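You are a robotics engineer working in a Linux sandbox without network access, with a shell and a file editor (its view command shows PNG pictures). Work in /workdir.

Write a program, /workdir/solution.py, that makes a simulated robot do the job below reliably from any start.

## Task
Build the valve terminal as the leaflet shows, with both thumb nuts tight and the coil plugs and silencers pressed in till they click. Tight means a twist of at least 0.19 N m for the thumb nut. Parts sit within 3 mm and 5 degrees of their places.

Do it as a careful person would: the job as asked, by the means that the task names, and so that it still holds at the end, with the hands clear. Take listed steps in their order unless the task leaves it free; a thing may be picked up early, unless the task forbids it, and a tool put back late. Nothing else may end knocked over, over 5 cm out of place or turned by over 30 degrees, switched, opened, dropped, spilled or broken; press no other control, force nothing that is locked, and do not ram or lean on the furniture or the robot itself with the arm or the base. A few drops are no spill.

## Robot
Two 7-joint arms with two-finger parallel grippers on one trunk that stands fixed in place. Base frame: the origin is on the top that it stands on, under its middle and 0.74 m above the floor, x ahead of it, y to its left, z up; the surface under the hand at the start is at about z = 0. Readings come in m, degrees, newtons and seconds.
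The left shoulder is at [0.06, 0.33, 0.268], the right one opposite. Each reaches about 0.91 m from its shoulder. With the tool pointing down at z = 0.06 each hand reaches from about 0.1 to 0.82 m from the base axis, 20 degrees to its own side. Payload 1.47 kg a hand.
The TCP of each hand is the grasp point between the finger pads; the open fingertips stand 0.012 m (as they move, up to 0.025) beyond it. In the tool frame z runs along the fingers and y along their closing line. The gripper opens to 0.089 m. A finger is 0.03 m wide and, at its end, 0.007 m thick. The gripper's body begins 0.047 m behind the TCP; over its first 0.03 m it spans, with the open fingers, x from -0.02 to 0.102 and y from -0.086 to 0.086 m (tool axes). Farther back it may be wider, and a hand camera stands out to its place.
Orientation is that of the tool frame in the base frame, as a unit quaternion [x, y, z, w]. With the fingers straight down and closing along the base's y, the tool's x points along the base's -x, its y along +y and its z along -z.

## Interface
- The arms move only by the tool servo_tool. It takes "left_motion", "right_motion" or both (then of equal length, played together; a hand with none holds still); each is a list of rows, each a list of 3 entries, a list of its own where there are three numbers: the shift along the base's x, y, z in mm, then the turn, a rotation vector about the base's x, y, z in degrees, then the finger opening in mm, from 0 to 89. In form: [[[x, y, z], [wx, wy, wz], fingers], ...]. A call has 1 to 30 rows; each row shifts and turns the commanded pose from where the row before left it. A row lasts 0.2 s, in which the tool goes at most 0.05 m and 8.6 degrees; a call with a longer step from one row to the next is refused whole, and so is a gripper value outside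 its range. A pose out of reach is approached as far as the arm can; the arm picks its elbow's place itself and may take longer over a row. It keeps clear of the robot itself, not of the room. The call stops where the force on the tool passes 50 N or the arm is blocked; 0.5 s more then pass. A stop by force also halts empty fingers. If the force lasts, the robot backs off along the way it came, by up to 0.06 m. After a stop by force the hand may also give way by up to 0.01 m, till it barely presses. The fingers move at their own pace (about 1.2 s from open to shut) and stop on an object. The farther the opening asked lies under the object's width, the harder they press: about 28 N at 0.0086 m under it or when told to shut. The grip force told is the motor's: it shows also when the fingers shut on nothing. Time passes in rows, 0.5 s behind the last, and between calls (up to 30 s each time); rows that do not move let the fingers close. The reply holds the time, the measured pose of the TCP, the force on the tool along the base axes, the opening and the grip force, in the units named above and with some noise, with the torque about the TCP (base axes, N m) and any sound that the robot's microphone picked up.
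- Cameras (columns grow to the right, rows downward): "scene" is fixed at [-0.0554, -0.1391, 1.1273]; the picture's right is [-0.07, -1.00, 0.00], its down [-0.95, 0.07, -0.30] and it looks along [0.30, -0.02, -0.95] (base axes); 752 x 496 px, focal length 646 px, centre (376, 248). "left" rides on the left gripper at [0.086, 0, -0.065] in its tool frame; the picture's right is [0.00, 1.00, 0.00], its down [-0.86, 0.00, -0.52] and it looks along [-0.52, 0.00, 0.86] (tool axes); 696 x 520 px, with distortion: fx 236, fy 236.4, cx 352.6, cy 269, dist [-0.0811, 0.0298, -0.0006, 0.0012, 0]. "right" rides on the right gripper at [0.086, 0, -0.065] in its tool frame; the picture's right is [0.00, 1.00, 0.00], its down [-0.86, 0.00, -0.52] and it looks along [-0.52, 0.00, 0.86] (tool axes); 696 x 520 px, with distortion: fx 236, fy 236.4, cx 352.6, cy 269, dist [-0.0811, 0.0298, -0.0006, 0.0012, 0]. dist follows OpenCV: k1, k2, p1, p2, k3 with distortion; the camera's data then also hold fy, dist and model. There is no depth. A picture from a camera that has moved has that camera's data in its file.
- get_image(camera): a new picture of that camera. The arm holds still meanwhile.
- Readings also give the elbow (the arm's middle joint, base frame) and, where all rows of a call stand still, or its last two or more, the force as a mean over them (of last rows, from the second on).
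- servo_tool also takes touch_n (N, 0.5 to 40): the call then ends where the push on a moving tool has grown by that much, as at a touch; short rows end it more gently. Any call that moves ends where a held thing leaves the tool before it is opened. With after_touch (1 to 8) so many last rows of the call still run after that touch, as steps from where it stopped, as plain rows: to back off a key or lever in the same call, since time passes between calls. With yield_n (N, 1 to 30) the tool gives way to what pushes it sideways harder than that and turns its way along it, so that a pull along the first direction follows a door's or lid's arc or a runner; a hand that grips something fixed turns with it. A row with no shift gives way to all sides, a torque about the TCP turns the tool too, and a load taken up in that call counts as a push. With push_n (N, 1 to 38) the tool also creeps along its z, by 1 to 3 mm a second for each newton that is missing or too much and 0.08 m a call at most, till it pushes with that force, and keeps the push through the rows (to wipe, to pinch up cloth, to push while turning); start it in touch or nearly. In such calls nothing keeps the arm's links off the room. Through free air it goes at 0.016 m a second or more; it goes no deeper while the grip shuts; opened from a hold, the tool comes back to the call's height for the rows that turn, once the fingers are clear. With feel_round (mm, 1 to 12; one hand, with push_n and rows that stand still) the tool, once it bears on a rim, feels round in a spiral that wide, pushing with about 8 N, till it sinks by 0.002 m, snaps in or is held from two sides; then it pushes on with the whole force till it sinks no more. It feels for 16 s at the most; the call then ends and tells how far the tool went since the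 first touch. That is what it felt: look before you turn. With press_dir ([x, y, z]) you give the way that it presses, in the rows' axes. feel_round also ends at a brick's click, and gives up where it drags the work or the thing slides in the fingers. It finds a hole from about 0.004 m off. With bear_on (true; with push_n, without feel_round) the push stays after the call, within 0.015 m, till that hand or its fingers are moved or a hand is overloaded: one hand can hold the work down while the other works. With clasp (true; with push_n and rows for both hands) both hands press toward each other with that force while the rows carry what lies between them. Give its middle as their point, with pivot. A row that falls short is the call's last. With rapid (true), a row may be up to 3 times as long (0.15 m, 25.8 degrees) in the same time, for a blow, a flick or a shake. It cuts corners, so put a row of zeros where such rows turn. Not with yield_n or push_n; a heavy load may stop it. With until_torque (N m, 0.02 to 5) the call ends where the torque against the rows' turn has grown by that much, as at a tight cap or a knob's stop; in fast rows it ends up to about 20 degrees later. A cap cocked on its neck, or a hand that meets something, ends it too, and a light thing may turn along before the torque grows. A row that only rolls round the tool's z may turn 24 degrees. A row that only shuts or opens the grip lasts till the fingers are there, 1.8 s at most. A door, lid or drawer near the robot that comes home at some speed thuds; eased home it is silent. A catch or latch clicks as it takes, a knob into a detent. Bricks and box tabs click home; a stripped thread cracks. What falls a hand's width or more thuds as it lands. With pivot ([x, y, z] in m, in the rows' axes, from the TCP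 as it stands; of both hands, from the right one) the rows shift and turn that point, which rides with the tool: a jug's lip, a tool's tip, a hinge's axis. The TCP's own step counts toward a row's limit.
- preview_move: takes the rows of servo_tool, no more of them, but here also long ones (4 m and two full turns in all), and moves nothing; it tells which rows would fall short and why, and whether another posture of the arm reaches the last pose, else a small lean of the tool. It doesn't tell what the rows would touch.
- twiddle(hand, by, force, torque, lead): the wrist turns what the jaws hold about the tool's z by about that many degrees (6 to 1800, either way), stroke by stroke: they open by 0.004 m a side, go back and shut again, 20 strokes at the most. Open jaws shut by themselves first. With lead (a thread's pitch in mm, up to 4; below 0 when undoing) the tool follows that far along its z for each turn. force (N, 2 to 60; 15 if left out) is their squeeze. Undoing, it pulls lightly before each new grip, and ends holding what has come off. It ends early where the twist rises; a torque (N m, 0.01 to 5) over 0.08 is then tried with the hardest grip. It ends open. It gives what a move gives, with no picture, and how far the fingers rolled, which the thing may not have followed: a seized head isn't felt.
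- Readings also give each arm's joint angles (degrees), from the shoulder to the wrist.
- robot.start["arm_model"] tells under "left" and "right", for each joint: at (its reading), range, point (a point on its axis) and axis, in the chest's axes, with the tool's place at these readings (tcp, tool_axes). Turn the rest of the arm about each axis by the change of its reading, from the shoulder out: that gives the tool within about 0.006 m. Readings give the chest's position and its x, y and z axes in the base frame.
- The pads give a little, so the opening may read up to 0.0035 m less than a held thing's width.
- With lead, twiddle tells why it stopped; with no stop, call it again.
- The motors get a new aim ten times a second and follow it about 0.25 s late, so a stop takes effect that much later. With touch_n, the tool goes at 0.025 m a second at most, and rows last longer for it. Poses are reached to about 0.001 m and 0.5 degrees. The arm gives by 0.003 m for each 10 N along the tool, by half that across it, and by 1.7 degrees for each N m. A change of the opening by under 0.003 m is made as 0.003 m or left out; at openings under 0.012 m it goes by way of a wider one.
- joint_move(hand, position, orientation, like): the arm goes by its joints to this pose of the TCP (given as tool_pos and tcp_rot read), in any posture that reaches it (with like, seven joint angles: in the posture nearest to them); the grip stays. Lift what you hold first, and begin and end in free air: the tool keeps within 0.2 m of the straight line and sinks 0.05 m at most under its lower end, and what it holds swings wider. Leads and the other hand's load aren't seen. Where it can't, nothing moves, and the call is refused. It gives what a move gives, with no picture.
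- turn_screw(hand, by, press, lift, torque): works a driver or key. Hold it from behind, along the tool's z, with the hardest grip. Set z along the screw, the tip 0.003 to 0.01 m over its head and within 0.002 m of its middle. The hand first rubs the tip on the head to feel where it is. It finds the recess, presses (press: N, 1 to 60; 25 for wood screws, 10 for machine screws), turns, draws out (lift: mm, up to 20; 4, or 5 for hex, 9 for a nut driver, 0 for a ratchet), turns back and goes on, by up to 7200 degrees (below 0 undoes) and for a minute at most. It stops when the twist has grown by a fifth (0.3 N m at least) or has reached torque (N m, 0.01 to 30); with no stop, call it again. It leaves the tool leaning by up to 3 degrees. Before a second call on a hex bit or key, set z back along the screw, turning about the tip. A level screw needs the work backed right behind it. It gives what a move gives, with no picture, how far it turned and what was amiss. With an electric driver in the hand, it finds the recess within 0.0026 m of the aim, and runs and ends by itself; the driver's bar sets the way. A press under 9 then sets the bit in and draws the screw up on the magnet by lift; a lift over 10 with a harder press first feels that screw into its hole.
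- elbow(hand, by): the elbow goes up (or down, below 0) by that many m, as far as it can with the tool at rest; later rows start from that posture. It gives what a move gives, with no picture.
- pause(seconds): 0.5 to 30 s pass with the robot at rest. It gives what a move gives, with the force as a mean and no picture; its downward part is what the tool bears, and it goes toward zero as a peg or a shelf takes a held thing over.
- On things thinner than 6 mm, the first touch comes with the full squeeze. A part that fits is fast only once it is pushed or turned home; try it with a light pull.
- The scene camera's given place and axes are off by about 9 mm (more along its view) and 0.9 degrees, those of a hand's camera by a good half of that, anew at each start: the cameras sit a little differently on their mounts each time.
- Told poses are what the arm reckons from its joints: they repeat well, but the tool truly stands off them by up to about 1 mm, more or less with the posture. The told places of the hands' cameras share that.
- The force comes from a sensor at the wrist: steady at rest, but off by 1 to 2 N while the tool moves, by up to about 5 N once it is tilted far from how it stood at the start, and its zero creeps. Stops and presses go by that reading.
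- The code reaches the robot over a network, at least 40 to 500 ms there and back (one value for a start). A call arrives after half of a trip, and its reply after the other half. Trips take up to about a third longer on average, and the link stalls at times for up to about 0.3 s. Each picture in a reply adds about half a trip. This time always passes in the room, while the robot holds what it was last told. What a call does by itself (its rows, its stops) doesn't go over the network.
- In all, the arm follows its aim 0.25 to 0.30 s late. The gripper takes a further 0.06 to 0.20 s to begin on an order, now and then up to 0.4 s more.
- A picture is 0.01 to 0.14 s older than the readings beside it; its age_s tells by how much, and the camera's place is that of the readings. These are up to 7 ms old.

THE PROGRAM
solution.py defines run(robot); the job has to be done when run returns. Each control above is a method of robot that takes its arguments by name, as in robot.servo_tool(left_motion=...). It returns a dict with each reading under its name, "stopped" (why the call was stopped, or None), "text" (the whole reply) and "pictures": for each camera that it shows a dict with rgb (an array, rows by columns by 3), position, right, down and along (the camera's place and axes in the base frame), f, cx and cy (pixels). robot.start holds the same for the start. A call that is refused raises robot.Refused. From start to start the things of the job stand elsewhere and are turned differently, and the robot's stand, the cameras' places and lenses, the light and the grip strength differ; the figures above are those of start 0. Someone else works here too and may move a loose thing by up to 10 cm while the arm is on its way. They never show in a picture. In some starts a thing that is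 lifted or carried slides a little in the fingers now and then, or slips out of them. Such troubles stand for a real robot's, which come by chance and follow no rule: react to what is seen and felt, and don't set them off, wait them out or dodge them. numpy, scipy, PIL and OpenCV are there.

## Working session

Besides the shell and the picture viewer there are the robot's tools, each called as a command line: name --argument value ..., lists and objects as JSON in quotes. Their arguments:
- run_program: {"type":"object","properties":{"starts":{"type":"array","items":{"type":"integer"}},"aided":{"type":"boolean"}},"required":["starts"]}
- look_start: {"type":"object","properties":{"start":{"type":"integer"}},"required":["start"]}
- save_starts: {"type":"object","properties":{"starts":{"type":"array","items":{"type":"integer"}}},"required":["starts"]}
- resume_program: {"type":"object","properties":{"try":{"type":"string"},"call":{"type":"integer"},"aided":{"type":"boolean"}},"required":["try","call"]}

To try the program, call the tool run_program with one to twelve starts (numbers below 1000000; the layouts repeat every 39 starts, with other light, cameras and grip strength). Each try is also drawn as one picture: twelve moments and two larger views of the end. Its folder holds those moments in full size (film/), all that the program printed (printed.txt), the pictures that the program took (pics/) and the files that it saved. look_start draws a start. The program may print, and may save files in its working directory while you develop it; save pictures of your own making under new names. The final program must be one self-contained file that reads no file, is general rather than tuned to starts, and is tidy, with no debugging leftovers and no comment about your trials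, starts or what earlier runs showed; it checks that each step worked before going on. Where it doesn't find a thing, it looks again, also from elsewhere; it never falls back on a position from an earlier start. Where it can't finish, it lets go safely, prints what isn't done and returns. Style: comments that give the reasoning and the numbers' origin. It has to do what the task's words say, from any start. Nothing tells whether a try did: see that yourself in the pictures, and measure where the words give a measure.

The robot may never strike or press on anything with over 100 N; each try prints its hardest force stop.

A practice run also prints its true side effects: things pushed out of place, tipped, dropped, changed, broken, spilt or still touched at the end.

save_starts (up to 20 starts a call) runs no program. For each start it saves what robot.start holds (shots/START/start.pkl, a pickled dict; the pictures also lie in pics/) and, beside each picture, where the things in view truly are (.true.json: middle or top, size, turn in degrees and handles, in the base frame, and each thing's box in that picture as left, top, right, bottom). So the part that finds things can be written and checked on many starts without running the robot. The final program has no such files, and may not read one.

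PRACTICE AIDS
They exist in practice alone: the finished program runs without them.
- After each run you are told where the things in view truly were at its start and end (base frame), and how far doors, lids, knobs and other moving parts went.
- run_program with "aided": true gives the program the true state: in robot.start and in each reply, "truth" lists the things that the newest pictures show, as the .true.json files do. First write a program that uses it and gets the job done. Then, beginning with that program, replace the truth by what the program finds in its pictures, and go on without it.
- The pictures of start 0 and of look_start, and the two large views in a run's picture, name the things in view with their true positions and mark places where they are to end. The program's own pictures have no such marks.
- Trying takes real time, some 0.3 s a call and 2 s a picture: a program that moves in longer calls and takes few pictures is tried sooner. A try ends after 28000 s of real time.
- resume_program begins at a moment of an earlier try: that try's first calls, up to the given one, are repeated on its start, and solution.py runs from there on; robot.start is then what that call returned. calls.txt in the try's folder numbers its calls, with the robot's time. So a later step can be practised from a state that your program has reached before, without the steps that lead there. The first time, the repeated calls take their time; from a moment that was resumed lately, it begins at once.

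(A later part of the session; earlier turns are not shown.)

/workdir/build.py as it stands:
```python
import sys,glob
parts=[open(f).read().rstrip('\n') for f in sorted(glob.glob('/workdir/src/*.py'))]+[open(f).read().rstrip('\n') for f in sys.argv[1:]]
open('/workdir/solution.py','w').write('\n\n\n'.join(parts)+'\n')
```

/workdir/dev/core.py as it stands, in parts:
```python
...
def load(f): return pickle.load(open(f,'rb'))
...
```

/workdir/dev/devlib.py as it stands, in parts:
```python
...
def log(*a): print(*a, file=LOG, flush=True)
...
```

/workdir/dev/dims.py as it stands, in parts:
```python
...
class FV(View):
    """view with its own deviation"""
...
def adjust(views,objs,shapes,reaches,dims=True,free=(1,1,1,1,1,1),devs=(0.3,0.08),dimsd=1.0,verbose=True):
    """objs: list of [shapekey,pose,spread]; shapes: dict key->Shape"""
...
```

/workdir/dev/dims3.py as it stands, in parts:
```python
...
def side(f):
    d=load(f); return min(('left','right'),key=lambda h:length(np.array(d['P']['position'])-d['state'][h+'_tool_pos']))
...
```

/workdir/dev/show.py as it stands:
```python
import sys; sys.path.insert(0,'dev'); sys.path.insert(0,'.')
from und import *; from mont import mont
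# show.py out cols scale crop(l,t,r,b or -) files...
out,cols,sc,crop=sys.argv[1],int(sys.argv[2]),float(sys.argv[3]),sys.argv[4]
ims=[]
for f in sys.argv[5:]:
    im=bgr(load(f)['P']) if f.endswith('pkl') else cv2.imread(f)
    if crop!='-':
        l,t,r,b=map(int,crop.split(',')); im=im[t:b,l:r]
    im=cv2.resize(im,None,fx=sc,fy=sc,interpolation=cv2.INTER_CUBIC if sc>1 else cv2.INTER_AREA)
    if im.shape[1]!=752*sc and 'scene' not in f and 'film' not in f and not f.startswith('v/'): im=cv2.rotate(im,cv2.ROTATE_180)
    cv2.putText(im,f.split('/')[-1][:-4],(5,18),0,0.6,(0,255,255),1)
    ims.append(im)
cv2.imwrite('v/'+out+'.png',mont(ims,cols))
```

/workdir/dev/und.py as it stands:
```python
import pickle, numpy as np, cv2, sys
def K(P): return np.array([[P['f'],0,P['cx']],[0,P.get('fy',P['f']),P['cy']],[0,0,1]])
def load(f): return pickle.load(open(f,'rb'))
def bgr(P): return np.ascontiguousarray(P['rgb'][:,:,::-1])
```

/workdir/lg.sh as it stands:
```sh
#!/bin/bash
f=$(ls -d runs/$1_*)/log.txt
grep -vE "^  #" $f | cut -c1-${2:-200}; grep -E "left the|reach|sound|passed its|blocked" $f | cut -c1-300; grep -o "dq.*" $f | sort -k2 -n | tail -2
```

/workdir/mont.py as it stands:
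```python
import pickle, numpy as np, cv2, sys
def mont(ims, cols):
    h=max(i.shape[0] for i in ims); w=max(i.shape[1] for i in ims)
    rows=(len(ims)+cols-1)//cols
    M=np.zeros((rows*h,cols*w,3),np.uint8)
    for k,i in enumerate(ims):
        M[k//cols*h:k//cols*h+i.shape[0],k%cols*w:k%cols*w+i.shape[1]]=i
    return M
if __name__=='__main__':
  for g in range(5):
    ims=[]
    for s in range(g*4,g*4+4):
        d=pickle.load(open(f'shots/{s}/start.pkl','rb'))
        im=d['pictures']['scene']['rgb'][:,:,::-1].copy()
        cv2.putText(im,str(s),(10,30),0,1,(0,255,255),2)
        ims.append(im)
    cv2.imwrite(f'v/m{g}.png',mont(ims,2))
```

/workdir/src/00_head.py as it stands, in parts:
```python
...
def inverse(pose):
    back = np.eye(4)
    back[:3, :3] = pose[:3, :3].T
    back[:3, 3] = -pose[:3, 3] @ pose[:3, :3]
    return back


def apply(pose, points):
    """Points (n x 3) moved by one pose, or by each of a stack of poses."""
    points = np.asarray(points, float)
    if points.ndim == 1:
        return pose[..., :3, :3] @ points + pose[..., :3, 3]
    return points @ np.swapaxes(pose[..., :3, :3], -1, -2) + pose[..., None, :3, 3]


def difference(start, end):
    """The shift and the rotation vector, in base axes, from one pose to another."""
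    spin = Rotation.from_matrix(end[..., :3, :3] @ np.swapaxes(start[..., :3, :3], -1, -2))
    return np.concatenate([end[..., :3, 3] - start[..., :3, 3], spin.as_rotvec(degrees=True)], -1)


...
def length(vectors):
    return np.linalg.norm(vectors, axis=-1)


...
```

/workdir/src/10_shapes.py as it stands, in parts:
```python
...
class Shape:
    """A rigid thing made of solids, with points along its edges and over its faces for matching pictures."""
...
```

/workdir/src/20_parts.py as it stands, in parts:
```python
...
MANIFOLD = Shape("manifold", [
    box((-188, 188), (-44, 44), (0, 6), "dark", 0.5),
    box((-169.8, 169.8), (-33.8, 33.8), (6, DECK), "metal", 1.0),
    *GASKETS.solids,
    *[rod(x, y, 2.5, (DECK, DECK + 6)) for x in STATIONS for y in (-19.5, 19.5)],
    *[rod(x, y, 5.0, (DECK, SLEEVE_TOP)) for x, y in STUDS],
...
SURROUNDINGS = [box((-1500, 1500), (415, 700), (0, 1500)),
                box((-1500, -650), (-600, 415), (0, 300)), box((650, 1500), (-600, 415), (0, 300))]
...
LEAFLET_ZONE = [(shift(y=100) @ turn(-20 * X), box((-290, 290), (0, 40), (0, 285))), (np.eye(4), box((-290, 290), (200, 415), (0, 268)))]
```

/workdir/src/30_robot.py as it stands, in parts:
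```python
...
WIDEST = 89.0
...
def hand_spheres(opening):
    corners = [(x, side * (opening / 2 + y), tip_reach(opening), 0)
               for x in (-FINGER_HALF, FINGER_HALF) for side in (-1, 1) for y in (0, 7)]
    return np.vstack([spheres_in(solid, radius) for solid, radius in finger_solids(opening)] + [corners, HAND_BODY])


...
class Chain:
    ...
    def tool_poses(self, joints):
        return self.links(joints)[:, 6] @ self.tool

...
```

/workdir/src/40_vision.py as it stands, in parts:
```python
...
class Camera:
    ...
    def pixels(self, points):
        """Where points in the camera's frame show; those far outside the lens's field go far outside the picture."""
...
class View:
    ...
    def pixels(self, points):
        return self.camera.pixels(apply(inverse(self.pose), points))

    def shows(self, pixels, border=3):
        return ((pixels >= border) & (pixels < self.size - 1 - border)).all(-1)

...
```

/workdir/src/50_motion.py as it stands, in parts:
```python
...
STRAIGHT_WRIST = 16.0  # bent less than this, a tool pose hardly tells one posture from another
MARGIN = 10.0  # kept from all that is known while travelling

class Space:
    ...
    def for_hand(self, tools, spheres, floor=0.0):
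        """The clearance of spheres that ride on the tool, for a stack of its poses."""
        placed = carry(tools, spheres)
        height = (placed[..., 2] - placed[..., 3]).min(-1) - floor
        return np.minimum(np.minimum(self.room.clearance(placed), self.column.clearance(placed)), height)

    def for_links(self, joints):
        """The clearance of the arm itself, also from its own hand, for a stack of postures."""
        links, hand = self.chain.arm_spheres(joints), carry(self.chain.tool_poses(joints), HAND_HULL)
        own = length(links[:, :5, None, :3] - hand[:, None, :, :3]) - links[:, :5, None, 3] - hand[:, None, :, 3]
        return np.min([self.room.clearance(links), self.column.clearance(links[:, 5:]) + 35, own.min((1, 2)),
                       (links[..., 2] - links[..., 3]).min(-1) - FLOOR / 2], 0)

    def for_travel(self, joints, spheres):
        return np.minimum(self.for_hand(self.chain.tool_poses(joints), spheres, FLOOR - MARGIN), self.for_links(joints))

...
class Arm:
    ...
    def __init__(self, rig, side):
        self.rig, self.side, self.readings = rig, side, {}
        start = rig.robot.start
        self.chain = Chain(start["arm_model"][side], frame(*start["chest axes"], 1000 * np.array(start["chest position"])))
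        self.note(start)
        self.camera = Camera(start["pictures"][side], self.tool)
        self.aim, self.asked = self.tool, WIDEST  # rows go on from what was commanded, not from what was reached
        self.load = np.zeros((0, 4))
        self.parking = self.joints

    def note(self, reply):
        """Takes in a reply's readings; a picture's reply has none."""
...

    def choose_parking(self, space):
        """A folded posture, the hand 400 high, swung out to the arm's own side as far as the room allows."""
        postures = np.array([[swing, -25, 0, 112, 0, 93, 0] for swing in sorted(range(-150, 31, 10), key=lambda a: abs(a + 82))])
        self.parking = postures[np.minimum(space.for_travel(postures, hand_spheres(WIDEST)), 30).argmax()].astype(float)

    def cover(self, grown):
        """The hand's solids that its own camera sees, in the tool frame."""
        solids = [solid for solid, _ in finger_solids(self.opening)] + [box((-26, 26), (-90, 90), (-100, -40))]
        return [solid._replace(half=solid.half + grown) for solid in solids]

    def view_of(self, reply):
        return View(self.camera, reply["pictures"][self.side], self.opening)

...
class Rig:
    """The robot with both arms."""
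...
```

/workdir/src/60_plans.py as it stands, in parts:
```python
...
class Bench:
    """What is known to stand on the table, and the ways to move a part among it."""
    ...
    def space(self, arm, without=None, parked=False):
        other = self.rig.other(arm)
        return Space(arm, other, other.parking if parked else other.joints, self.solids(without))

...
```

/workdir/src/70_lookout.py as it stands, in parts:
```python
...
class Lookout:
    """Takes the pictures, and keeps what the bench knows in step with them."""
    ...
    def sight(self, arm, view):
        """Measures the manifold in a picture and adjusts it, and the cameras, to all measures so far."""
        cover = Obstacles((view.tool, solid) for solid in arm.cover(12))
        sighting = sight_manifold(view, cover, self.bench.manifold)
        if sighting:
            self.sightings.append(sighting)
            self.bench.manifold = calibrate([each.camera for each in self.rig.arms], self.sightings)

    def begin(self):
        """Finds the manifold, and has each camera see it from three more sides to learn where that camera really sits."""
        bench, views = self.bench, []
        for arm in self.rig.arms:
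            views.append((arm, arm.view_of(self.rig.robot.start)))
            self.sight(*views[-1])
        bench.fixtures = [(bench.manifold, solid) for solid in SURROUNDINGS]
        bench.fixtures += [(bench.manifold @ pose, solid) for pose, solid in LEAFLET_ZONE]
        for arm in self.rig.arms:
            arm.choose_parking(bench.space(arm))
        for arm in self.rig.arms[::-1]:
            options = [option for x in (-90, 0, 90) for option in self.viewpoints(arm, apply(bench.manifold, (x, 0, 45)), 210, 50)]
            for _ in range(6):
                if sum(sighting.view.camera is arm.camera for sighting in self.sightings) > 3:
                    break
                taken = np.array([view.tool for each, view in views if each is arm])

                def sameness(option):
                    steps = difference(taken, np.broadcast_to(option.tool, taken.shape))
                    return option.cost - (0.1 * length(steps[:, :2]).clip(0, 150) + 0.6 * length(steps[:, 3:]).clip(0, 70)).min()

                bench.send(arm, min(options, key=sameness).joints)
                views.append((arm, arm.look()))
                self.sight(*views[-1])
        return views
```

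```bash
cd /workdir && python - <<'E'
import sys; sys.path.insert(0,'dev')
from core import *
class R: start=load(f'shots/15/start.pkl')
rig=Rig(R); b=Bench(rig); lo=Lookout(b)
for a in rig.arms: lo.sight(a,a.view_of(R.start))
b.fixtures=[(b.manifold,s) for s in SURROUNDINGS]+[(b.manifold@p,s) for p,s in LEAFLET_ZONE]
a=rig.arms[1]; sp=b.space(a); print(a.joints, apply(inverse(b.manifold),a.chain.shoulder))
P=np.array([[s,-25,0,112,0,93,0] for s in range(-170,60,10)],float)
for p,c,h in zip(P,sp.for_links(P),sp.for_hand(a.chain.tool_poses(P),hand_spheres(89))): print(p[0],c,h,apply(inverse(b.manifold),a.chain.tool_poses(p[None])[0,:3,3]))
E
```

```text
[  70.3  -15.1  -17.2  107.5   -4.5   87.  -126.1] [561.89 173.52 268.1 ]
-170.0 40.0 40.0 [837.74 -21.47 404.35]
-160.0 40.0 40.0 [867.41  29.39 404.35]
-150.0 40.0 40.0 [887.79  84.63 404.35]
-140.0 40.0 40.0 [898.28 142.57 404.35]
-130.0 40.0 40.0 [898.54 201.46 404.35]
-120.0 40.0 40.0 [888.57 259.49 404.35]
-110.0 40.0 13.160971381030038 [868.68 314.91 404.35]
-100.0 20.25769669655375 -30.83183849506827 [839.47 366.04 404.35]
-90.0 -14.823096310218432 -78.21580351534749 [801.82 411.31 404.35]
-80.0 -44.303896370063114 -125.98704117232126 [756.89 449.36 404.35]
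-70.0 -67.2889442911665 -155.81356031637233 [706.02 479.03 404.35]
-60.0 -83.07985102344105 -151.8568117074849 [650.78 499.42 404.35]
-50.0 -91.19681785641114 -153.73338653156338 [592.84 509.9  404.35]
-40.0 -91.39321486024039 -154.0329795929166 [533.96 510.16 404.35]
-30.0 -83.66307461134897 -150.92085694236107 [475.92 500.2  404.35]
-20.0 -68.24127350955973 -157.37661697046929 [420.5  480.31 404.35]
-10.0 -45.59639517754306 -128.16459953561264 [369.38 451.09 404.35]
0.0 -16.416492784555544 -80.91122095198818 [324.1  413.45 404.35]
10.0 18.411817100934854 -32.883600237828546 [286.05 368.51 404.35]
20.0 33.41868698770719 10.733248666271948 [256.38 317.65 404.35]
30.0 32.139494390026826 40.0 [236.   262.41 404.35]
40.0 31.52165202692194 40.0 [225.51 204.46 404.35]
50.0 31.505958329688326 40.0 [225.25 145.58 404.35]
```

```bash
cd /workdir && python - <<'E'
p='src/50_motion.py'; s=open(p).read()
old=s[s.index("    def choose_parking"):s.index("    def cover(")]
new='''    def choose_parking(self, space):
        """Swings the folded arm, in thought, from where it is towards its parking for as long as the room allows."""
        postures = np.linspace(np.r_[self.joints[0], PARKING[1:]], PARKING, 20)
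        room = np.minimum.accumulate(space.for_travel(postures, hand_spheres(WIDEST)).clip(None, 25))
        self.parking = postures[room >= room[0]][-1]

'''
s=s.replace(old,new).replace("self.parking = self.joints","self.parking = PARKING")
s=s.replace("MARGIN = 10.0","PARKING = np.array([-80.0, -25, 0, 112, 0, 93, 0])  # folded and swung out to its own side, the hand 400 high\nMARGIN = 10.0")
open(p,'w').write(s)
p='src/70_lookout.py'; s=open(p).read()
s=s.replace("arm.choose_parking(bench.space(arm))","arm.choose_parking(bench.space(arm, parked=True))")
open(p,'w').write(s)
E
python build.py dev/devlib.py dev/col1.py
```

```text
(no output)
```

run_program --starts '[0,2,4,5,15,16]' --aided true

```text
start 0: the program ran to its end; ended at 145 s after 70 calls; force stops 0; side effects: none; picture: runs/020_start0/film.png
truly, at the start (base frame, m): solenoid valve middle [0.4, 0.082, 0.03], turned -77.0 degrees; solenoid valve middle [0.224, -0.057, 0.03], turned -113.0 degrees; solenoid valve middle [0.248, 0.045, 0.03], turned 156.0 degrees; solenoid valve middle [0.373, 0.223, 0.03], turned 147.0 degrees; blanking block middle [0.409, -0.14, 0.015], turned 11.0 degrees; clamp bar middle [0.16, -0.523, 0.005], turned -57.0 degrees; thumb nut middle [0.187, -0.212, 0.009], turned 8.0 degrees; thumb nut middle [0.364, -0.296, 0.009], turned 127.0 degrees; silencer middle [0.186, -0.337, 0.008], turned 114.0 degrees; silencer middle [0.319, -0.551, 0.008], turned 54.0 degrees; coil plug middle [0.412, -0.633, 0.009], turned -131.0 degrees; coil plug middle [0.387, -0.2, 0.009], turned 7.0 degrees; coil plug middle [0.329, -0.456, 0.009], turned 47.0 degrees; coil plug middle [0.332, -0.708, 0.009], turned -95.0 degrees
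truly, at the end (base frame, m): solenoid valve middle [0.4, 0.082, 0.03], turned -77.0 degrees; solenoid valve middle [0.224, -0.057, 0.03], turned -113.0 degrees; solenoid valve middle [0.248, 0.045, 0.03], turned 156.0 degrees; solenoid valve middle [0.373, 0.223, 0.03], turned 147.0 degrees; blanking block middle [0.409, -0.14, 0.015], turned 11.0 degrees; clamp bar middle [0.16, -0.523, 0.005], turned -57.0 degrees; thumb nut middle [0.187, -0.212, 0.009], turned 8.0 degrees; thumb nut middle [0.364, -0.296, 0.009], turned 127.0 degrees; silencer middle [0.186, -0.337, 0.008], turned 114.0 degrees; silencer middle [0.319, -0.551, 0.008], turned 54.0 degrees; coil plug middle [0.412, -0.633, 0.009], turned -131.0 degrees; coil plug middle [0.387, -0.2, 0.009], turned 7.0 degrees; coil plug middle [0.329, -0.456, 0.009], turned 47.0 degrees; coil plug middle [0.332, -0.708, 0.009], turned -95.0 degrees; silencer holder middle [0.395, -0.52, 0.009], turned -90.0 degrees; leaflet middle [0.572, -0.308, 0.133], turned -83.0 degrees
real 160.5947573184967 sim 144.7

start 2: the program ran to its end; ended at 116 s after 69 calls; force stops 0; side effects: none; picture: runs/020_start2/film.png
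truly, at the start (base frame, m): solenoid valve middle [0.256, 0.549, 0.03], turned 166.0 degrees; solenoid valve middle [0.23, 0.259, 0.03], turned -152.0 degrees; solenoid valve middle [0.336, 0.418, 0.03], turned -169.0 degrees; solenoid valve middle [0.374, 0.152, 0.03], turned 118.0 degrees; blanking block middle [0.398, 0.445, 0.015], turned -15.0 degrees; clamp bar middle [0.228, 0.06, 0.005], turned -95.0 degrees; thumb nut middle [0.334, -0.217, 0.009], turned -83.0 degrees; thumb nut middle [0.169, -0.023, 0.009], turned 47.0 degrees; silencer middle [0.136, -0.08, 0.008], turned 139.0 degrees; silencer middle [0.178, -0.22, 0.008], turned 54.0 degrees; coil plug middle [0.171, 0.15, 0.009], turned -20.0 degrees; coil plug middle [0.273, -0.213, 0.009], turned -163.0 degrees; coil plug middle [0.274, -0.154, 0.009], turned 110.0 degrees; coil plug middle [0.381, -0.09, 0.009], turned -110.0 degrees; leaflet middle [0.559, 0.151, 0.133], turned -95.0 degrees; silencer holder middle [0.395, -0.22, 0.009], turned -90.0 degrees
truly, at the end (base frame, m): solenoid valve middle [0.256, 0.549, 0.03], turned 166.0 degrees; solenoid valve middle [0.23, 0.259, 0.03], turned -152.0 degrees; solenoid valve middle [0.336, 0.418, 0.03], turned -169.0 degrees; solenoid valve middle [0.374, 0.152, 0.03], turned 118.0 degrees; blanking block middle [0.398, 0.445, 0.015], turned -15.0 degrees; clamp bar middle [0.228, 0.06, 0.005], turned -95.0 degrees; thumb nut middle [0.334, -0.217, 0.009], turned -83.0 degrees; thumb nut middle [0.169, -0.023, 0.009], turned 47.0 degrees; silencer middle [0.136, -0.08, 0.008], turned 139.0 degrees; silencer middle [0.178, -0.22, 0.008], turned 54.0 degrees; coil plug middle [0.171, 0.15, 0.009], turned -20.0 degrees; coil plug middle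 [0.273, -0.213, 0.009], turned -163.0 degrees; coil plug middle [0.274, -0.154, 0.009], turned 110.0 degrees; coil plug middle [0.381, -0.09, 0.009], turned -110.0 degrees; silencer holder middle [0.395, -0.22, 0.009], turned -90.0 degrees
real 138.31101369857788 sim 116.1

start 4: the program ran to its end; ended at 124 s after 75 calls; force stops 0; side effects: none; picture: runs/020_start4/film.png
truly, at the start (base frame, m): solenoid valve middle [0.152, 0.044, 0.03], turned 78.0 degrees; solenoid valve middle [0.208, 0.286, 0.03], turned 137.0 degrees; solenoid valve middle [0.176, 0.403, 0.03], turned -28.0 degrees; solenoid valve middle [0.442, 0.237, 0.03], turned 178.0 degrees; blanking block middle [0.31, 0.333, 0.015], turned 121.0 degrees; clamp bar middle [0.21, 0.05, 0.005], turned -89.0 degrees; thumb nut middle [0.236, -0.12, 0.009], turned -18.0 degrees; thumb nut middle [0.127, -0.141, 0.009], turned -137.0 degrees; silencer middle [0.184, -0.177, 0.008], turned -173.0 degrees; silencer middle [0.239, -0.001, 0.008], turned -90.0 degrees; coil plug middle [0.17, -0.246, 0.009], turned -120.0 degrees; coil plug middle [0.282, -0.298, 0.009], turned 13.0 degrees; coil plug middle [0.332, -0.431, 0.009], turned 82.0 degrees; coil plug middle [0.525, -0.357, 0.009], turned 175.0 degrees; leaflet middle [0.541, -0.067, 0.133], turned -90.0 degrees; silencer holder middle [0.395, -0.22, 0.009], turned -90.0 degrees
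truly, at the end (base frame, m): solenoid valve middle [0.152, 0.044, 0.03], turned 78.0 degrees; solenoid valve middle [0.208, 0.286, 0.03], turned 137.0 degrees; solenoid valve middle [0.176, 0.403, 0.03], turned -28.0 degrees; solenoid valve middle [0.442, 0.237, 0.03], turned 178.0 degrees; blanking block middle [0.31, 0.333, 0.015], turned 121.0 degrees; clamp bar middle [0.21, 0.05, 0.005], turned -89.0 degrees; thumb nut middle [0.236, -0.12, 0.009], turned -18.0 degrees; thumb nut middle [0.127, -0.141, 0.009], turned -137.0 degrees; silencer middle [0.184, -0.177, 0.008], turned -173.0 degrees; silencer middle [0.239, -0.001, 0.008], turned -90.0 degrees; coil plug middle [0.17, -0.246, 0.009], turned -120.0 degrees; coil plug middle [0.282, -0.298, 0.009], turned 13.0 degrees; coil plug middle [0.332, -0.431, 0.009], turned 82.0 degrees; coil plug middle [0.525, -0.357, 0.009], turned 175.0 degrees; silencer holder middle [0.395, -0.22, 0.009], turned -90.0 degrees; leaflet middle [0.541, -0.067, 0.133], turned -90.0 degrees
real 144.7435164451599 sim 124.3

start 5: the program ran to its end; ended at 137 s after 73 calls; force stops 0; side effects: none; picture: runs/020_start5/film.png
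truly, at the start (base frame, m): solenoid valve middle [0.171, -0.101, 0.03], turned 130.0 degrees; solenoid valve middle [0.249, 0.074, 0.03], turned -6.0 degrees; solenoid valve middle [0.066, -0.088, 0.03], turned -15.0 degrees; solenoid valve middle [0.32, 0.007, 0.03], turned -11.0 degrees; blanking block middle [0.088, 0.129, 0.015], turned -178.0 degrees; clamp bar middle [0.362, -0.178, 0.005], turned 93.0 degrees; thumb nut middle [0.346, -0.671, 0.009], turned -161.0 degrees; silencer middle [0.568, -0.495, 0.008], turned -11.0 degrees; silencer middle [0.393, -0.383, 0.008], turned -47.0 degrees; coil plug middle [0.07, -0.587, 0.009], turned 122.0 degrees; coil plug middle [0.319, -0.473, 0.009], turned -17.0 degrees; coil plug middle [0.197, -0.724, 0.009], turned -176.0 degrees; coil plug middle [0.189, -0.381, 0.009], turned -8.0 degrees; leaflet middle [0.576, -0.223, 0.133], turned -83.0 degrees
truly, at the end (base frame, m): solenoid valve middle [0.171, -0.101, 0.03], turned 130.0 degrees; solenoid valve middle [0.249, 0.074, 0.03], turned -6.0 degrees; solenoid valve middle [0.066, -0.088, 0.03], turned -15.0 degrees; solenoid valve middle [0.32, 0.007, 0.03], turned -11.0 degrees; blanking block middle [0.088, 0.129, 0.015], turned -178.0 degrees; clamp bar middle [0.362, -0.178, 0.005], turned 93.0 degrees; thumb nut middle [0.346, -0.671, 0.009], turned -161.0 degrees; thumb nut middle [0.097, -0.252, 0.009], turned 39.0 degrees; silencer middle [0.568, -0.495, 0.008], turned -11.0 degrees; silencer middle [0.393, -0.383, 0.008], turned -47.0 degrees; coil plug middle [0.07, -0.587, 0.009], turned 122.0 degrees; coil plug middle [0.319, -0.473, 0.009], turned -17.0 degrees; coil plug middle [0.197, -0.724, 0.009], turned -176.0 degrees; coil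 plug middle [0.189, -0.381, 0.009], turned -8.0 degrees; silencer holder middle [0.395, -0.52, 0.009], turned -90.0 degrees; leaflet middle [0.576, -0.223, 0.133], turned -83.0 degrees
real 157.8570511341095 sim 136.3

start 15: the program ran to its end; ended at 83 s after 49 calls; force stops 0; side effects: none; picture: runs/020_start15/film.png
truly, at the start (base frame, m): solenoid valve middle [0.604, 0.446, 0.03], turned 90.0 degrees; solenoid valve middle [0.397, 0.514, 0.03], turned -130.0 degrees; solenoid valve middle [0.307, 0.389, 0.03], turned -102.0 degrees; solenoid valve middle [0.495, 0.363, 0.03], turned 13.0 degrees; blanking block middle [0.618, 0.352, 0.015], turned -168.0 degrees; clamp bar middle [0.304, 0.263, 0.005], turned -138.0 degrees; thumb nut middle [0.013, -0.218, 0.009], turned 68.0 degrees; thumb nut middle [0.085, 0.131, 0.009], turned 167.0 degrees; silencer middle [-0.029, 0.214, 0.008], turned 91.0 degrees; silencer middle [0.348, -0.171, 0.008], turned -55.0 degrees; coil plug middle [0.157, 0.064, 0.009], turned 136.0 degrees; coil plug middle [0.269, -0.142, 0.009], turned 179.0 degrees; coil plug middle [0.132, -0.021, 0.009], turned -125.0 degrees; coil plug middle [0.152, -0.159, 0.009], turned 2.0 degrees; leaflet middle [0.502, 0.035, 0.133], turned -135.0 degrees; silencer holder middle [0.194, -0.081, 0.009], turned -135.0 degrees
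truly, at the end (base frame, m): solenoid valve middle [0.604, 0.446, 0.03], turned 90.0 degrees; solenoid valve middle [0.397, 0.514, 0.03], turned -130.0 degrees; solenoid valve middle [0.307, 0.389, 0.03], turned -102.0 degrees; solenoid valve middle [0.495, 0.363, 0.03], turned 13.0 degrees; clamp bar middle [0.304, 0.263, 0.005], turned -138.0 degrees; thumb nut middle [0.013, -0.218, 0.009], turned 68.0 degrees; thumb nut middle [0.085, 0.131, 0.009], turned 167.0 degrees; silencer middle [-0.029, 0.214, 0.008], turned 91.0 degrees; silencer middle [0.348, -0.171, 0.008], turned -55.0 degrees; coil plug middle [0.157, 0.064, 0.009], turned 136.0 degrees; coil plug middle [0.269, -0.142, 0.009], turned 179.0 degrees; coil plug middle [0.132, -0.021, 0.009], turned -125.0 degrees; coil plug middle [0.152, -0.159, 0.009], turned 2.0 degrees; silencer holder middle [0.194, -0.081, 0.009], turned -135.0 degrees; leaflet middle [0.502, 0.035, 0.133], turned -135.0 degrees
real 115.62237620353699 sim 82.6

start 16: the program ran to its end; ended at 139 s after 74 calls; force stops 0; side effects: none; picture: runs/020_start16/film.png
truly, at the start (base frame, m): solenoid valve middle [0.078, -0.144, 0.03], turned 40.0 degrees; solenoid valve middle [0.489, 0.294, 0.03], turned 159.0 degrees; solenoid valve middle [0.246, 0.395, 0.03], turned 102.0 degrees; solenoid valve middle [0.276, 0.281, 0.03], turned 180.0 degrees; blanking block middle [0.082, 0.231, 0.015], turned 139.0 degrees; clamp bar middle [0.172, 0.113, 0.005], turned -170.0 degrees; thumb nut middle [0.333, -0.542, 0.009], turned -162.0 degrees; thumb nut middle [0.046, -0.209, 0.009], turned 104.0 degrees; silencer middle [0.472, -0.389, 0.008], turned -113.0 degrees; silencer middle [0.409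, -0.317, 0.008], turned -66.0 degrees; coil plug middle [0.276, -0.409, 0.009], turned 53.0 degrees; coil plug middle [0.258, -0.525, 0.009], turned -59.0 degrees; coil plug middle [0.218, -0.33, 0.009], turned -19.0 degrees; coil plug middle [0.377, -0.23, 0.009], turned 159.0 degrees; leaflet middle [0.528, -0.053, 0.133], turned -89.0 degrees; silencer holder middle [0.345, -0.37, 0.009], turned -90.0 degrees
truly, at the end (base frame, m): solenoid valve middle [0.078, -0.144, 0.03], turned 40.0 degrees; solenoid valve middle [0.489, 0.294, 0.03], turned 159.0 degrees; solenoid valve middle [0.246, 0.395, 0.03], turned 102.0 degrees; solenoid valve middle [0.276, 0.281, 0.03], turned 180.0 degrees; blanking block middle [0.082, 0.231, 0.015], turned 139.0 degrees; clamp bar middle [0.172, 0.113, 0.005], turned -170.0 degrees; thumb nut middle [0.333, -0.542, 0.009], turned -162.0 degrees; thumb nut middle [0.046, -0.209, 0.009], turned 104.0 degrees; silencer middle [0.472, -0.389, 0.008], turned -113.0 degrees; silencer middle [0.409, -0.317, 0.008], turned -66.0 degrees; coil plug middle [0.276, -0.409, 0.009], turned 53.0 degrees; coil plug middle [0.258, -0.525, 0.009], turned -59.0 degrees; coil plug middle [0.218, -0.33, 0.009], turned -19.0 degrees; coil plug middle [0.377, -0.23, 0.009], turned 159.0 degrees
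real 154.5978033542633 sim 138.4
```

```bash
cd /workdir; for n in 020 021 022 023 024 025; do echo == $n; ./lg.sh $n; done; ls -la --time-style=full-iso runs/02*/log.txt
```

```text
== 020
runs/020_start5/log.txt:M [ 300.47 -230.9     0.  ] -90.21911760322702 [array([-3.73,  3.  ,  3.88, -0.33,  0.4 , -0.1 ]), array([ 4.72, -3.53, -9.27, -0.2 ,  0.14, -0.21])]
runs/020_start5/log.txt:[ 0.01  0.81 -0.28 -0.05  0.6  -0.18]
runs/020_start5/log.txt:[-0.44  1.09  0.26  0.12 -0.2   0.06]
runs/020_start5/log.txt:[-0.37  0.78  0.27 -0.43 -1.2   0.02]
runs/020_start5/log.txt:[-1.15 -0.05 -0.48 -0.48  0.24  0.04]
runs/020_start5/log.txt:[ 0.56 -0.3  -0.34 -0.18  0.17 -0.06]
runs/020_start5/log.txt:[ 1.01 -0.66 -0.85 -0.54 -0.4   0.06]
runs/020_start5/log.txt:[ 0.04 -0.87  0.97 -0.5   0.14 -0.03]
runs/020_start5/log.txt:[ 0.56 -0.38 -0.03 -0.15 -0.54  0.02]
runs/020_start5/log.txt:NO VIEW [ 100.47 -230.13    5.  ]
runs/020_start5/log.txt:NO VIEW [ 568.   -495.     43.79]
runs/020_start5/log.txt:   REFUSED joint_move it found no way there; nothing moved [   9.  -43.   46.  147. -148.  -69. -116.]
runs/020_start5/log.txt:SETBACK no free way for the arm
runs/020_start5/log.txt:dq 6.4
runs/020_start5/log.txt:dq 6.4
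== 021
== 022
== 023
== 024
== 025
-rw-r--r-- 1 agent agent  9693 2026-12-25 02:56:52.761611415 +0000 runs/020_start0/log.txt
-rw-r--r-- 1 agent agent  7025 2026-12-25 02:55:51.793614153 +0000 runs/020_start15/log.txt
-rw-r--r-- 1 agent agent 10159 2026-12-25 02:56:29.383346751 +0000 runs/020_start16/log.txt
-rw-r--r-- 1 agent agent  9617 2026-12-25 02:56:29.269612470 +0000 runs/020_start2/log.txt
-rw-r--r-- 1 agent agent 10290 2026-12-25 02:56:17.349613005 +0000 runs/020_start4/log.txt
-rw-r--r-- 1 agent agent 10147 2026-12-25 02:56:31.653612363 +0000 runs/020_start5/log.txtgrep: runs/020_start0: Is a directory
grep: runs/020_start15: Is a directory
grep: runs/020_start16: Is a directory
grep: runs/020_start2: Is a directory
grep: runs/020_start4: Is a directory
grep: runs/020_start0: Is a directory
grep: runs/020_start15: Is a directory
grep: runs/020_start16: Is a directory
grep: runs/020_start2: Is a directory
grep: runs/020_start4: Is a directory
grep: runs/020_start0: Is a directory
grep: runs/020_start15: Is a directory
grep: runs/020_start16: Is a directory
grep: runs/020_start2: Is a directory
grep: runs/020_start4: Is a directory
ls: cannot access 'runs/021_*': No such file or directory
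grep: /log.txt: No such file or directory
grep: /log.txt: No such file or directory
grep: /log.txt: No such file or directory
ls: cannot access 'runs/022_*': No such file or directory
grep: /log.txt: No such file or directory
grep: /log.txt: No such file or directory
grep: /log.txt: No such file or directory
ls: cannot access 'runs/023_*': No such file or directory
grep: /log.txt: No such file or directory
grep: /log.txt: No such file or directory
grep: /log.txt: No such file or directory
ls: cannot access 'runs/024_*': No such file or directory
grep: /log.txt: No such file or directory
grep: /log.txt: No such file or directory
grep: /log.txt: No such file or directory
ls: cannot access 'runs/025_*': No such file or directory
grep: /log.txt: No such file or directory
grep: /log.txt: No such file or directory
grep: /log.txt: No such file or directory
```

```bash
cd /workdir && cat > lg.sh <<'E'
#!/bin/bash
for d in runs/$1*; do f=$d/log.txt; echo "== $d"
grep -vE "^  #" $f | cut -c1-${2:-200}; grep -E "left the|reach|sound|passed its|blocked" $f | cut -c1-300; done
E
./lg.sh 020; python dev/show.py out 4 0.68 - runs/020_start2/0*.pkl
```

```text
== runs/020_start0
M [ 300.87 -229.94    0.  ] -89.98945727958665 [array([-2.89,  4.02,  0.36, -0.15,  0.01, -0.32]), array([-0.15, -2.66, -1.07, -0.36,  0.35,  0.66])]
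[-0.19  0.34  0.88  0.28 -0.95  0.1 ]
[-0.57  0.12 -0.15 -0.18  0.74 -0.17]
[ 0.57  0.6   0.19  0.33 -1.11  0.02]
[ 0.54  0.24  0.05 -0.17 -0.86  0.02]
[-0.31  0.3  -0.24 -0.28 -0.02  0.01]
[ 0.1  -0.51  0.53 -0.74  0.11  0.03]
[-0.39 -0.68 -0.7  -0.31  0.13  0.02]
[ 0.7  -0.4  -0.24 -0.22 -0.9   0.02]
NO VIEW [ 100.87 -229.98    5.  ]
NO VIEW [ 186.   -337.     43.79]
   REFUSED joint_move it found no way there; nothing moved [   9.  -44.   47.  147. -147.  -70. -116.]
SETBACK no free way for the arm
== runs/020_start15
M [331.87 190.29   0.  ] -134.63172850363011 [array([ 3.09,  2.36, -3.01,  0.72, -0.15,  0.16]), array([-2.29, -2.35, -3.32, -0.03, -0.24, -0.12])]
[-0.39 -0.18  0.07  0.21  0.51 -0.05]
[ 1.    2.13 -3.98  0.   -0.39 -0.12]
[ 1.81 -0.68  0.6  -0.67 -0.68 -0.08]
[ 1.19  0.2  -0.3  -0.13  0.22  0.04]
[ 0.26  0.45  0.71  0.02 -0.19 -0.01]
[-0.96  0.18 -0.64 -0.94 -0.39 -0.06]
[-0.65 -0.49  0.54 -0.13 -0.34  0.02]
[-1.03 -0.34 -0.37 -0.21  0.13  0.09]
NO VIEW [-77.43  60.38   5.  ]
NO VIEW [  13.  -218.    43.5]
SETBACK no free way for the arm
SETBACK no free way for the arm
SETBACK no free way for the arm
== runs/020_start16
M [249.52 -80.04   0.  ] -89.84386441268911 [array([ 3.77, -2.85, -3.04, -0.43,  0.45, -0.27]), array([-5.77, -1.79,  5.07, -0.29,  0.2 , -0.07])]
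[-0.37  0.1   0.32 -0.1  -0.41 -0.04]
[ 0.23 -0.1   0.4  -0.54 -0.22  0.03]
[-0.08  0.3   0.59  0.19 -0.66  0.07]
[-0.02 -0.24 -0.71 -0.19  0.38 -0.03]
[ 0.36  0.22 -0.18 -0.25 -0.91  0.01]
[-0.39  0.01 -0.25 -0.01  0.34 -0.06]
[ 0.37 -0.15  0.22 -0.05 -0.67  0.1 ]
[ 0.75 -0.27 -0.46  0.25 -1.1   0.02]
NO VIEW [ 48.49 299.41   5.  ]
NO VIEW [ 82. 231.  50.]
   REFUSED joint_move it found no way there; nothing moved [ 28. -93.  54. 171.  55.  99. 155.]
SETBACK no free way for the arm
== runs/020_start2
['stopped', 'text', 'taken', 'truth', 'pictures']
M [300.33  69.92   0.  ] -90.04205623317284 [array([-5.47, -5.36,  6.66, -0.09, -0.1 , -0.36]), array([  1.07,   2.5 , -11.14,  -0.36,   0.91,   0.39])]
[-0.09 -0.04  1.08  0.15 -0.47 -0.02]
[ 0.01 -0.21  0.08 -0.3  -0.36 -0.01]
[ 0.54  0.55  0.42  0.55 -0.81  0.09]
[-0.08  0.64 -0.07  0.08 -0.16 -0.07]
[ 0.74  0.34  0.02 -0.02 -0.91  0.01]
[-0.81 -0.62 -0.26 -0.81  0.52  0.06]
[ 0.29 -0.26 -0.81 -0.19 -0.86  0.05]
[ 0.22 -0.57 -0.44  0.1  -1.    0.03]
NO VIEW [100.61 450.07   5.  ]
NO VIEW [ 100.05 -309.93    5.  ]
== runs/020_start4
M [300.17  70.4    0.  ] -89.77070627409103 [array([-8.83,  1.03,  7.52,  0.03,  0.51, -0.66]), array([-1.98, -1.63,  0.86, -0.08,  0.22, -0.12])]
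[-0.74 -0.1  -0.78 -0.09  0.48 -0.04]
[-0.59  0.97 -1.91  0.29  0.49 -0.12]
[ 0.4  -0.56  0.21 -0.2   0.12 -0.04]
[ 0.66 -0.13  0.36 -0.07 -0.94  0.08]
[ 1.36 -1.31  0.3   0.16 -1.23  0.02]
[-0.18  0.72  0.33 -0.27 -0.48  0.05]
[ 0.15  0.53  0.21  0.07 -1.13 -0.01]
[-0.16  0.62  0.17  0.15 -1.21  0.08]
NO VIEW [ 98.65 449.59   5.  ]
NO VIEW [ 101.7 -310.4    5. ]
== runs/020_start5
M [ 300.47 -230.9     0.  ] -90.21911760322702 [array([-3.73,  3.  ,  3.88, -0.33,  0.4 , -0.1 ]), array([ 4.72, -3.53, -9.27, -0.2 ,  0.14, -0.21])]
[ 0.01  0.81 -0.28 -0.05  0.6  -0.18]
[-0.44  1.09  0.26  0.12 -0.2   0.06]
[-0.37  0.78  0.27 -0.43 -1.2   0.02]
[-1.15 -0.05 -0.48 -0.48  0.24  0.04]
[ 0.56 -0.3  -0.34 -0.18  0.17 -0.06]
[ 1.01 -0.66 -0.85 -0.54 -0.4   0.06]
[ 0.04 -0.87  0.97 -0.5   0.14 -0.03]
[ 0.56 -0.38 -0.03 -0.15 -0.54  0.02]
NO VIEW [ 100.47 -230.13    5.  ]
NO VIEW [ 568.   -495.     43.79]
   REFUSED joint_move it found no way there; nothing moved [   9.  -43.   46.  147. -148.  -69. -116.]
SETBACK no free way for the arm
```

View /workdir/v/out.png

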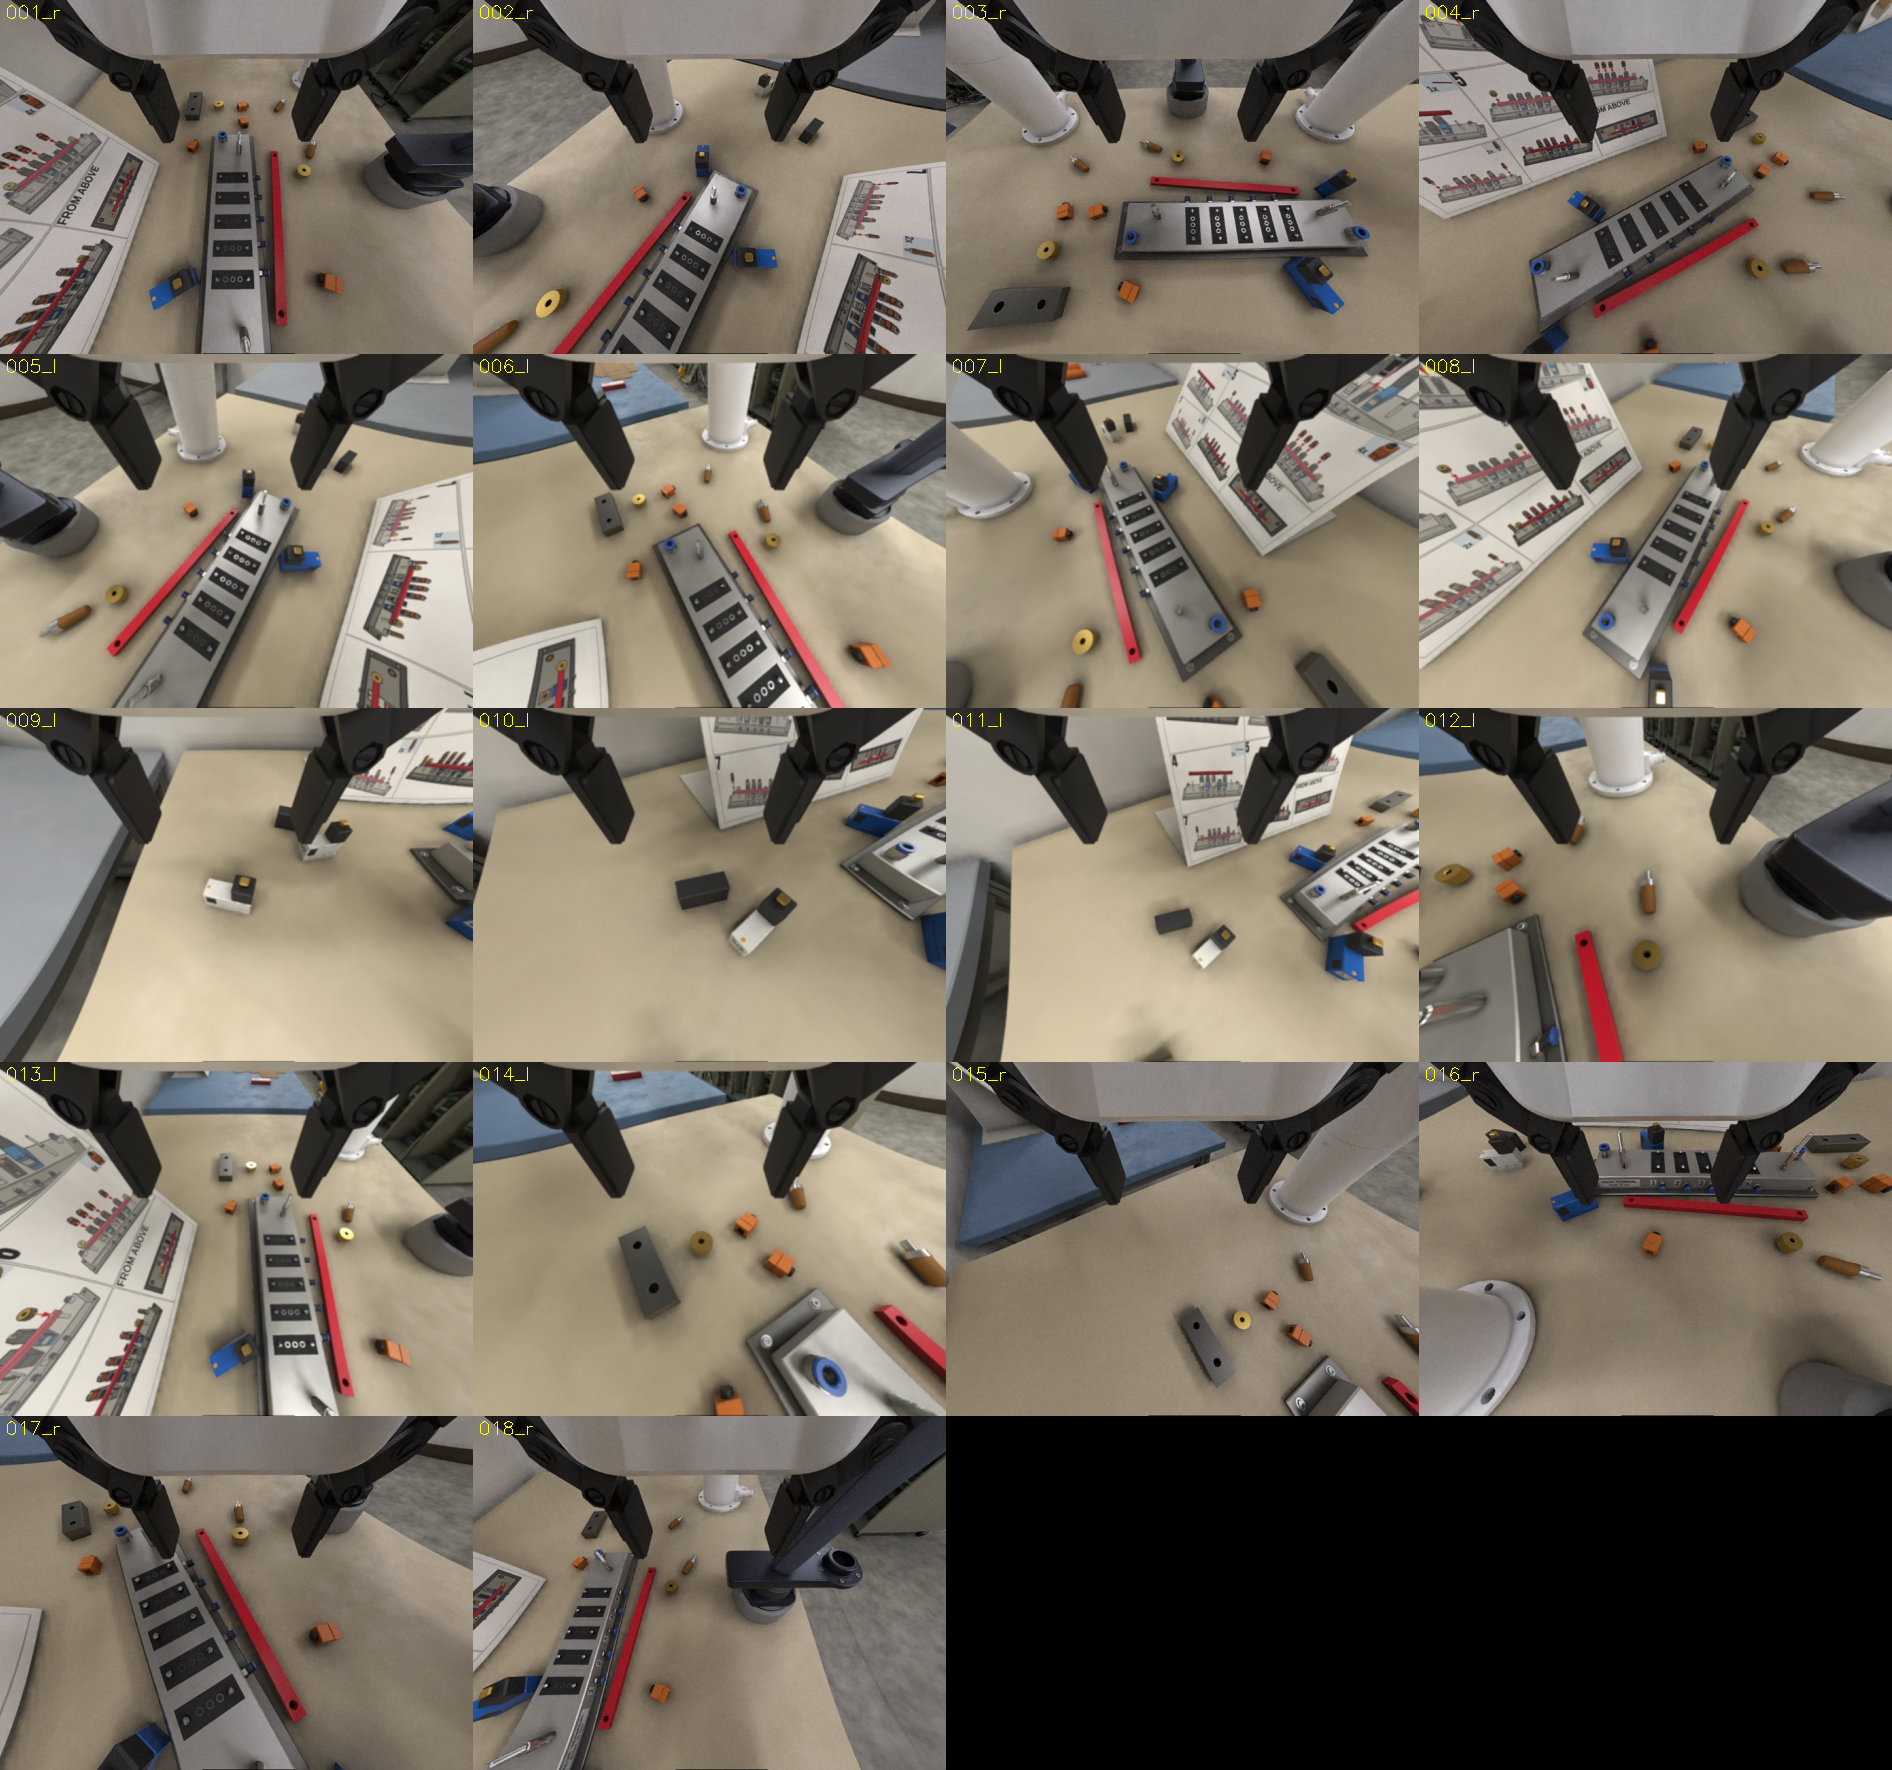

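```bash
cd /workdir && cat >> dev/core.py <<'E'
class Fake:
    def __init__(self,start): self.start=start
    class Refused(Exception): pass
def load_run(d):
    """rig, bench (calibrated) and a list of (name, arm, view, data) for a logged run"""
    rig=Rig(Fake(load(d+'/start.pkl'))); b=Bench(rig); b.manifold,mounts=load(d+'/cal.pkl')
    for a,m in zip(rig.arms,mounts): a.camera.mount=m
    out=[]
    for f in sorted(glob.glob(d+'/[0-9][0-9][0-9]_*.pkl')):
        D=load(f); n=os.path.basename(f)[:-4]; a=rig.arms[n[4]=='r']; out.append((n,a,D))
    return rig,b,out
def enter(rig,a,D):
    for arm in rig.arms: arm.note(D['state'])
    return a.view_of({'pictures':{a.side:D['P']}})
E
cat > dev/dims4.py <<'E'
from dims import *
for d in sorted(glob.glob('runs/020_*')):
    rig,b,pics=load_run(d)
    for a in rig.arms:
        views=[FV(a.camera,D['P'],89) for n,arm,D in pics if arm is a]
        views=[v for v in views if length(v.eye-b.manifold[:3,3])<400 and v.shows(v.pixels(apply(b.manifold,[(-70,0,30),(70,0,30)]))).all()]
        shapes={'manifold':Shape('manifold',list(MANIFOLD.solids),2.0)}
        objs=[['manifold',b.manifold.copy(),(5,5,.01,.001,.001,2)]]
        m0=a.camera.mount.copy()
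        adjust(views,objs,shapes,(3,2.5,2.5,2,2,1.5,1.5,1.5),verbose=False)
        S=shapes['manifold'].solids; g=np.mean([s.centre for s in S[2:7]],0)
        f=lambda s:np.r_[s.centre[:2]-g[:2],s.half[:2],s.centre[2]-s.half[2],s.centre[2]+s.half[2]]
        print(d[5:],a.side[0],len(views),'plate',f(S[0]),'deck',f(S[1]),'gasket',np.mean([s.half[:2] for s in S[2:7]],0),g[2].round(2),(S[6].centre[0]-S[2].centre[0]).round(2),difference(m0,a.camera.mount)[:3])
E
python dev/dims4.py
```

```text
020_start0 l 4 plate [ -0.39   0.15 188.1   44.75  -0.32   5.7 ] deck [  0.51   0.2  169.39  33.52  11.47  30.53] gasket [10.17 26.2 ] 29.64 144.15 [ 1.95 -0.43  1.23]
020_start0 r 4 plate [  0.52   0.07 187.01  43.85  -7.62   8.73] deck [  0.46   0.08 169.8   33.77   5.42  29.76] gasket [10.32 26.34] 29.96 144.11 [0.67 0.26 0.58]
020_start15 l 5 plate [  0.06   0.04 188.08  44.88   0.09   5.23] deck [  0.03   0.   169.84  33.87   7.03  29.75] gasket [10.25 26.2 ] 30.49 143.61 [ 0.03 -0.51  0.29]
020_start15 r 3 plate [ -0.04  -0.75 188.79  44.89  -0.21   3.09] deck [  0.49  -0.14 170.26  34.05  12.51  28.61] gasket [10.18 26.17] 30.74 144.34 [-0.29  1.79 -0.18]
020_start16 l 4 plate [  0.01   0.32 188.13  44.49  -1.82   5.1 ] deck [  0.27   0.09 169.97  33.73   5.5   29.62] gasket [10.18 26.19] 29.81 143.96 [0.82 0.84 0.6 ]
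020_start16 r 6 plate [  0.25  -0.1  187.55  44.9   -0.14   4.85] deck [  0.3    0.1  169.53  33.78   6.35  29.43] gasket [10.26 26.22] 29.66 143.77 [-0.03 -0.89  0.94]
020_start2 l 4 plate [ -0.19   0.22 188.41  44.57   0.52   6.07] deck [  0.1    0.14 170.52  33.97   5.07  29.48] gasket [10.18 26.2 ] 29.55 144.45 [ 1.67 -0.14 -0.29]
020_start2 r 6 plate [ -0.13   0.4  188.38  44.77  -0.29   5.31] deck [ -0.01   0.18 170.12  33.69   6.18  29.78] gasket [10.37 26.41] 30.04 144.12 [ 1.55 -0.63  0.05]
020_start4 l 4 plate [ -0.1    0.59 188.04  44.41   0.11   5.39] deck [  0.14   0.17 169.88  33.73   6.03  29.93] gasket [10.36 26.37] 30.14 143.98 [-0.29  1.15  0.05]
020_start4 r 7 plate [  0.29  -0.69 188.13  44.4    0.5    3.86] deck [  0.42  -0.01 169.91  33.86   6.32  29.65] gasket [10.3  26.31] 30.0 144.06 [1.65 0.55 0.77]
020_start5 l 7 plate [  0.08   0.03 187.73  43.72   2.79   6.31] deck [  0.22   0.06 169.86  33.76   6.37  29.67] gasket [10.37 26.36] 29.89 143.99 [1.76 0.65 0.72]
020_start5 r 3 plate [  1.25   0.71 188.07  44.59   2.95   4.11] deck [  0.5    0.23 168.83  33.42   6.3   30.77] gasket [10.29 26.25] 30.06 143.52 [ 0.95 -0.25  1.38]
```

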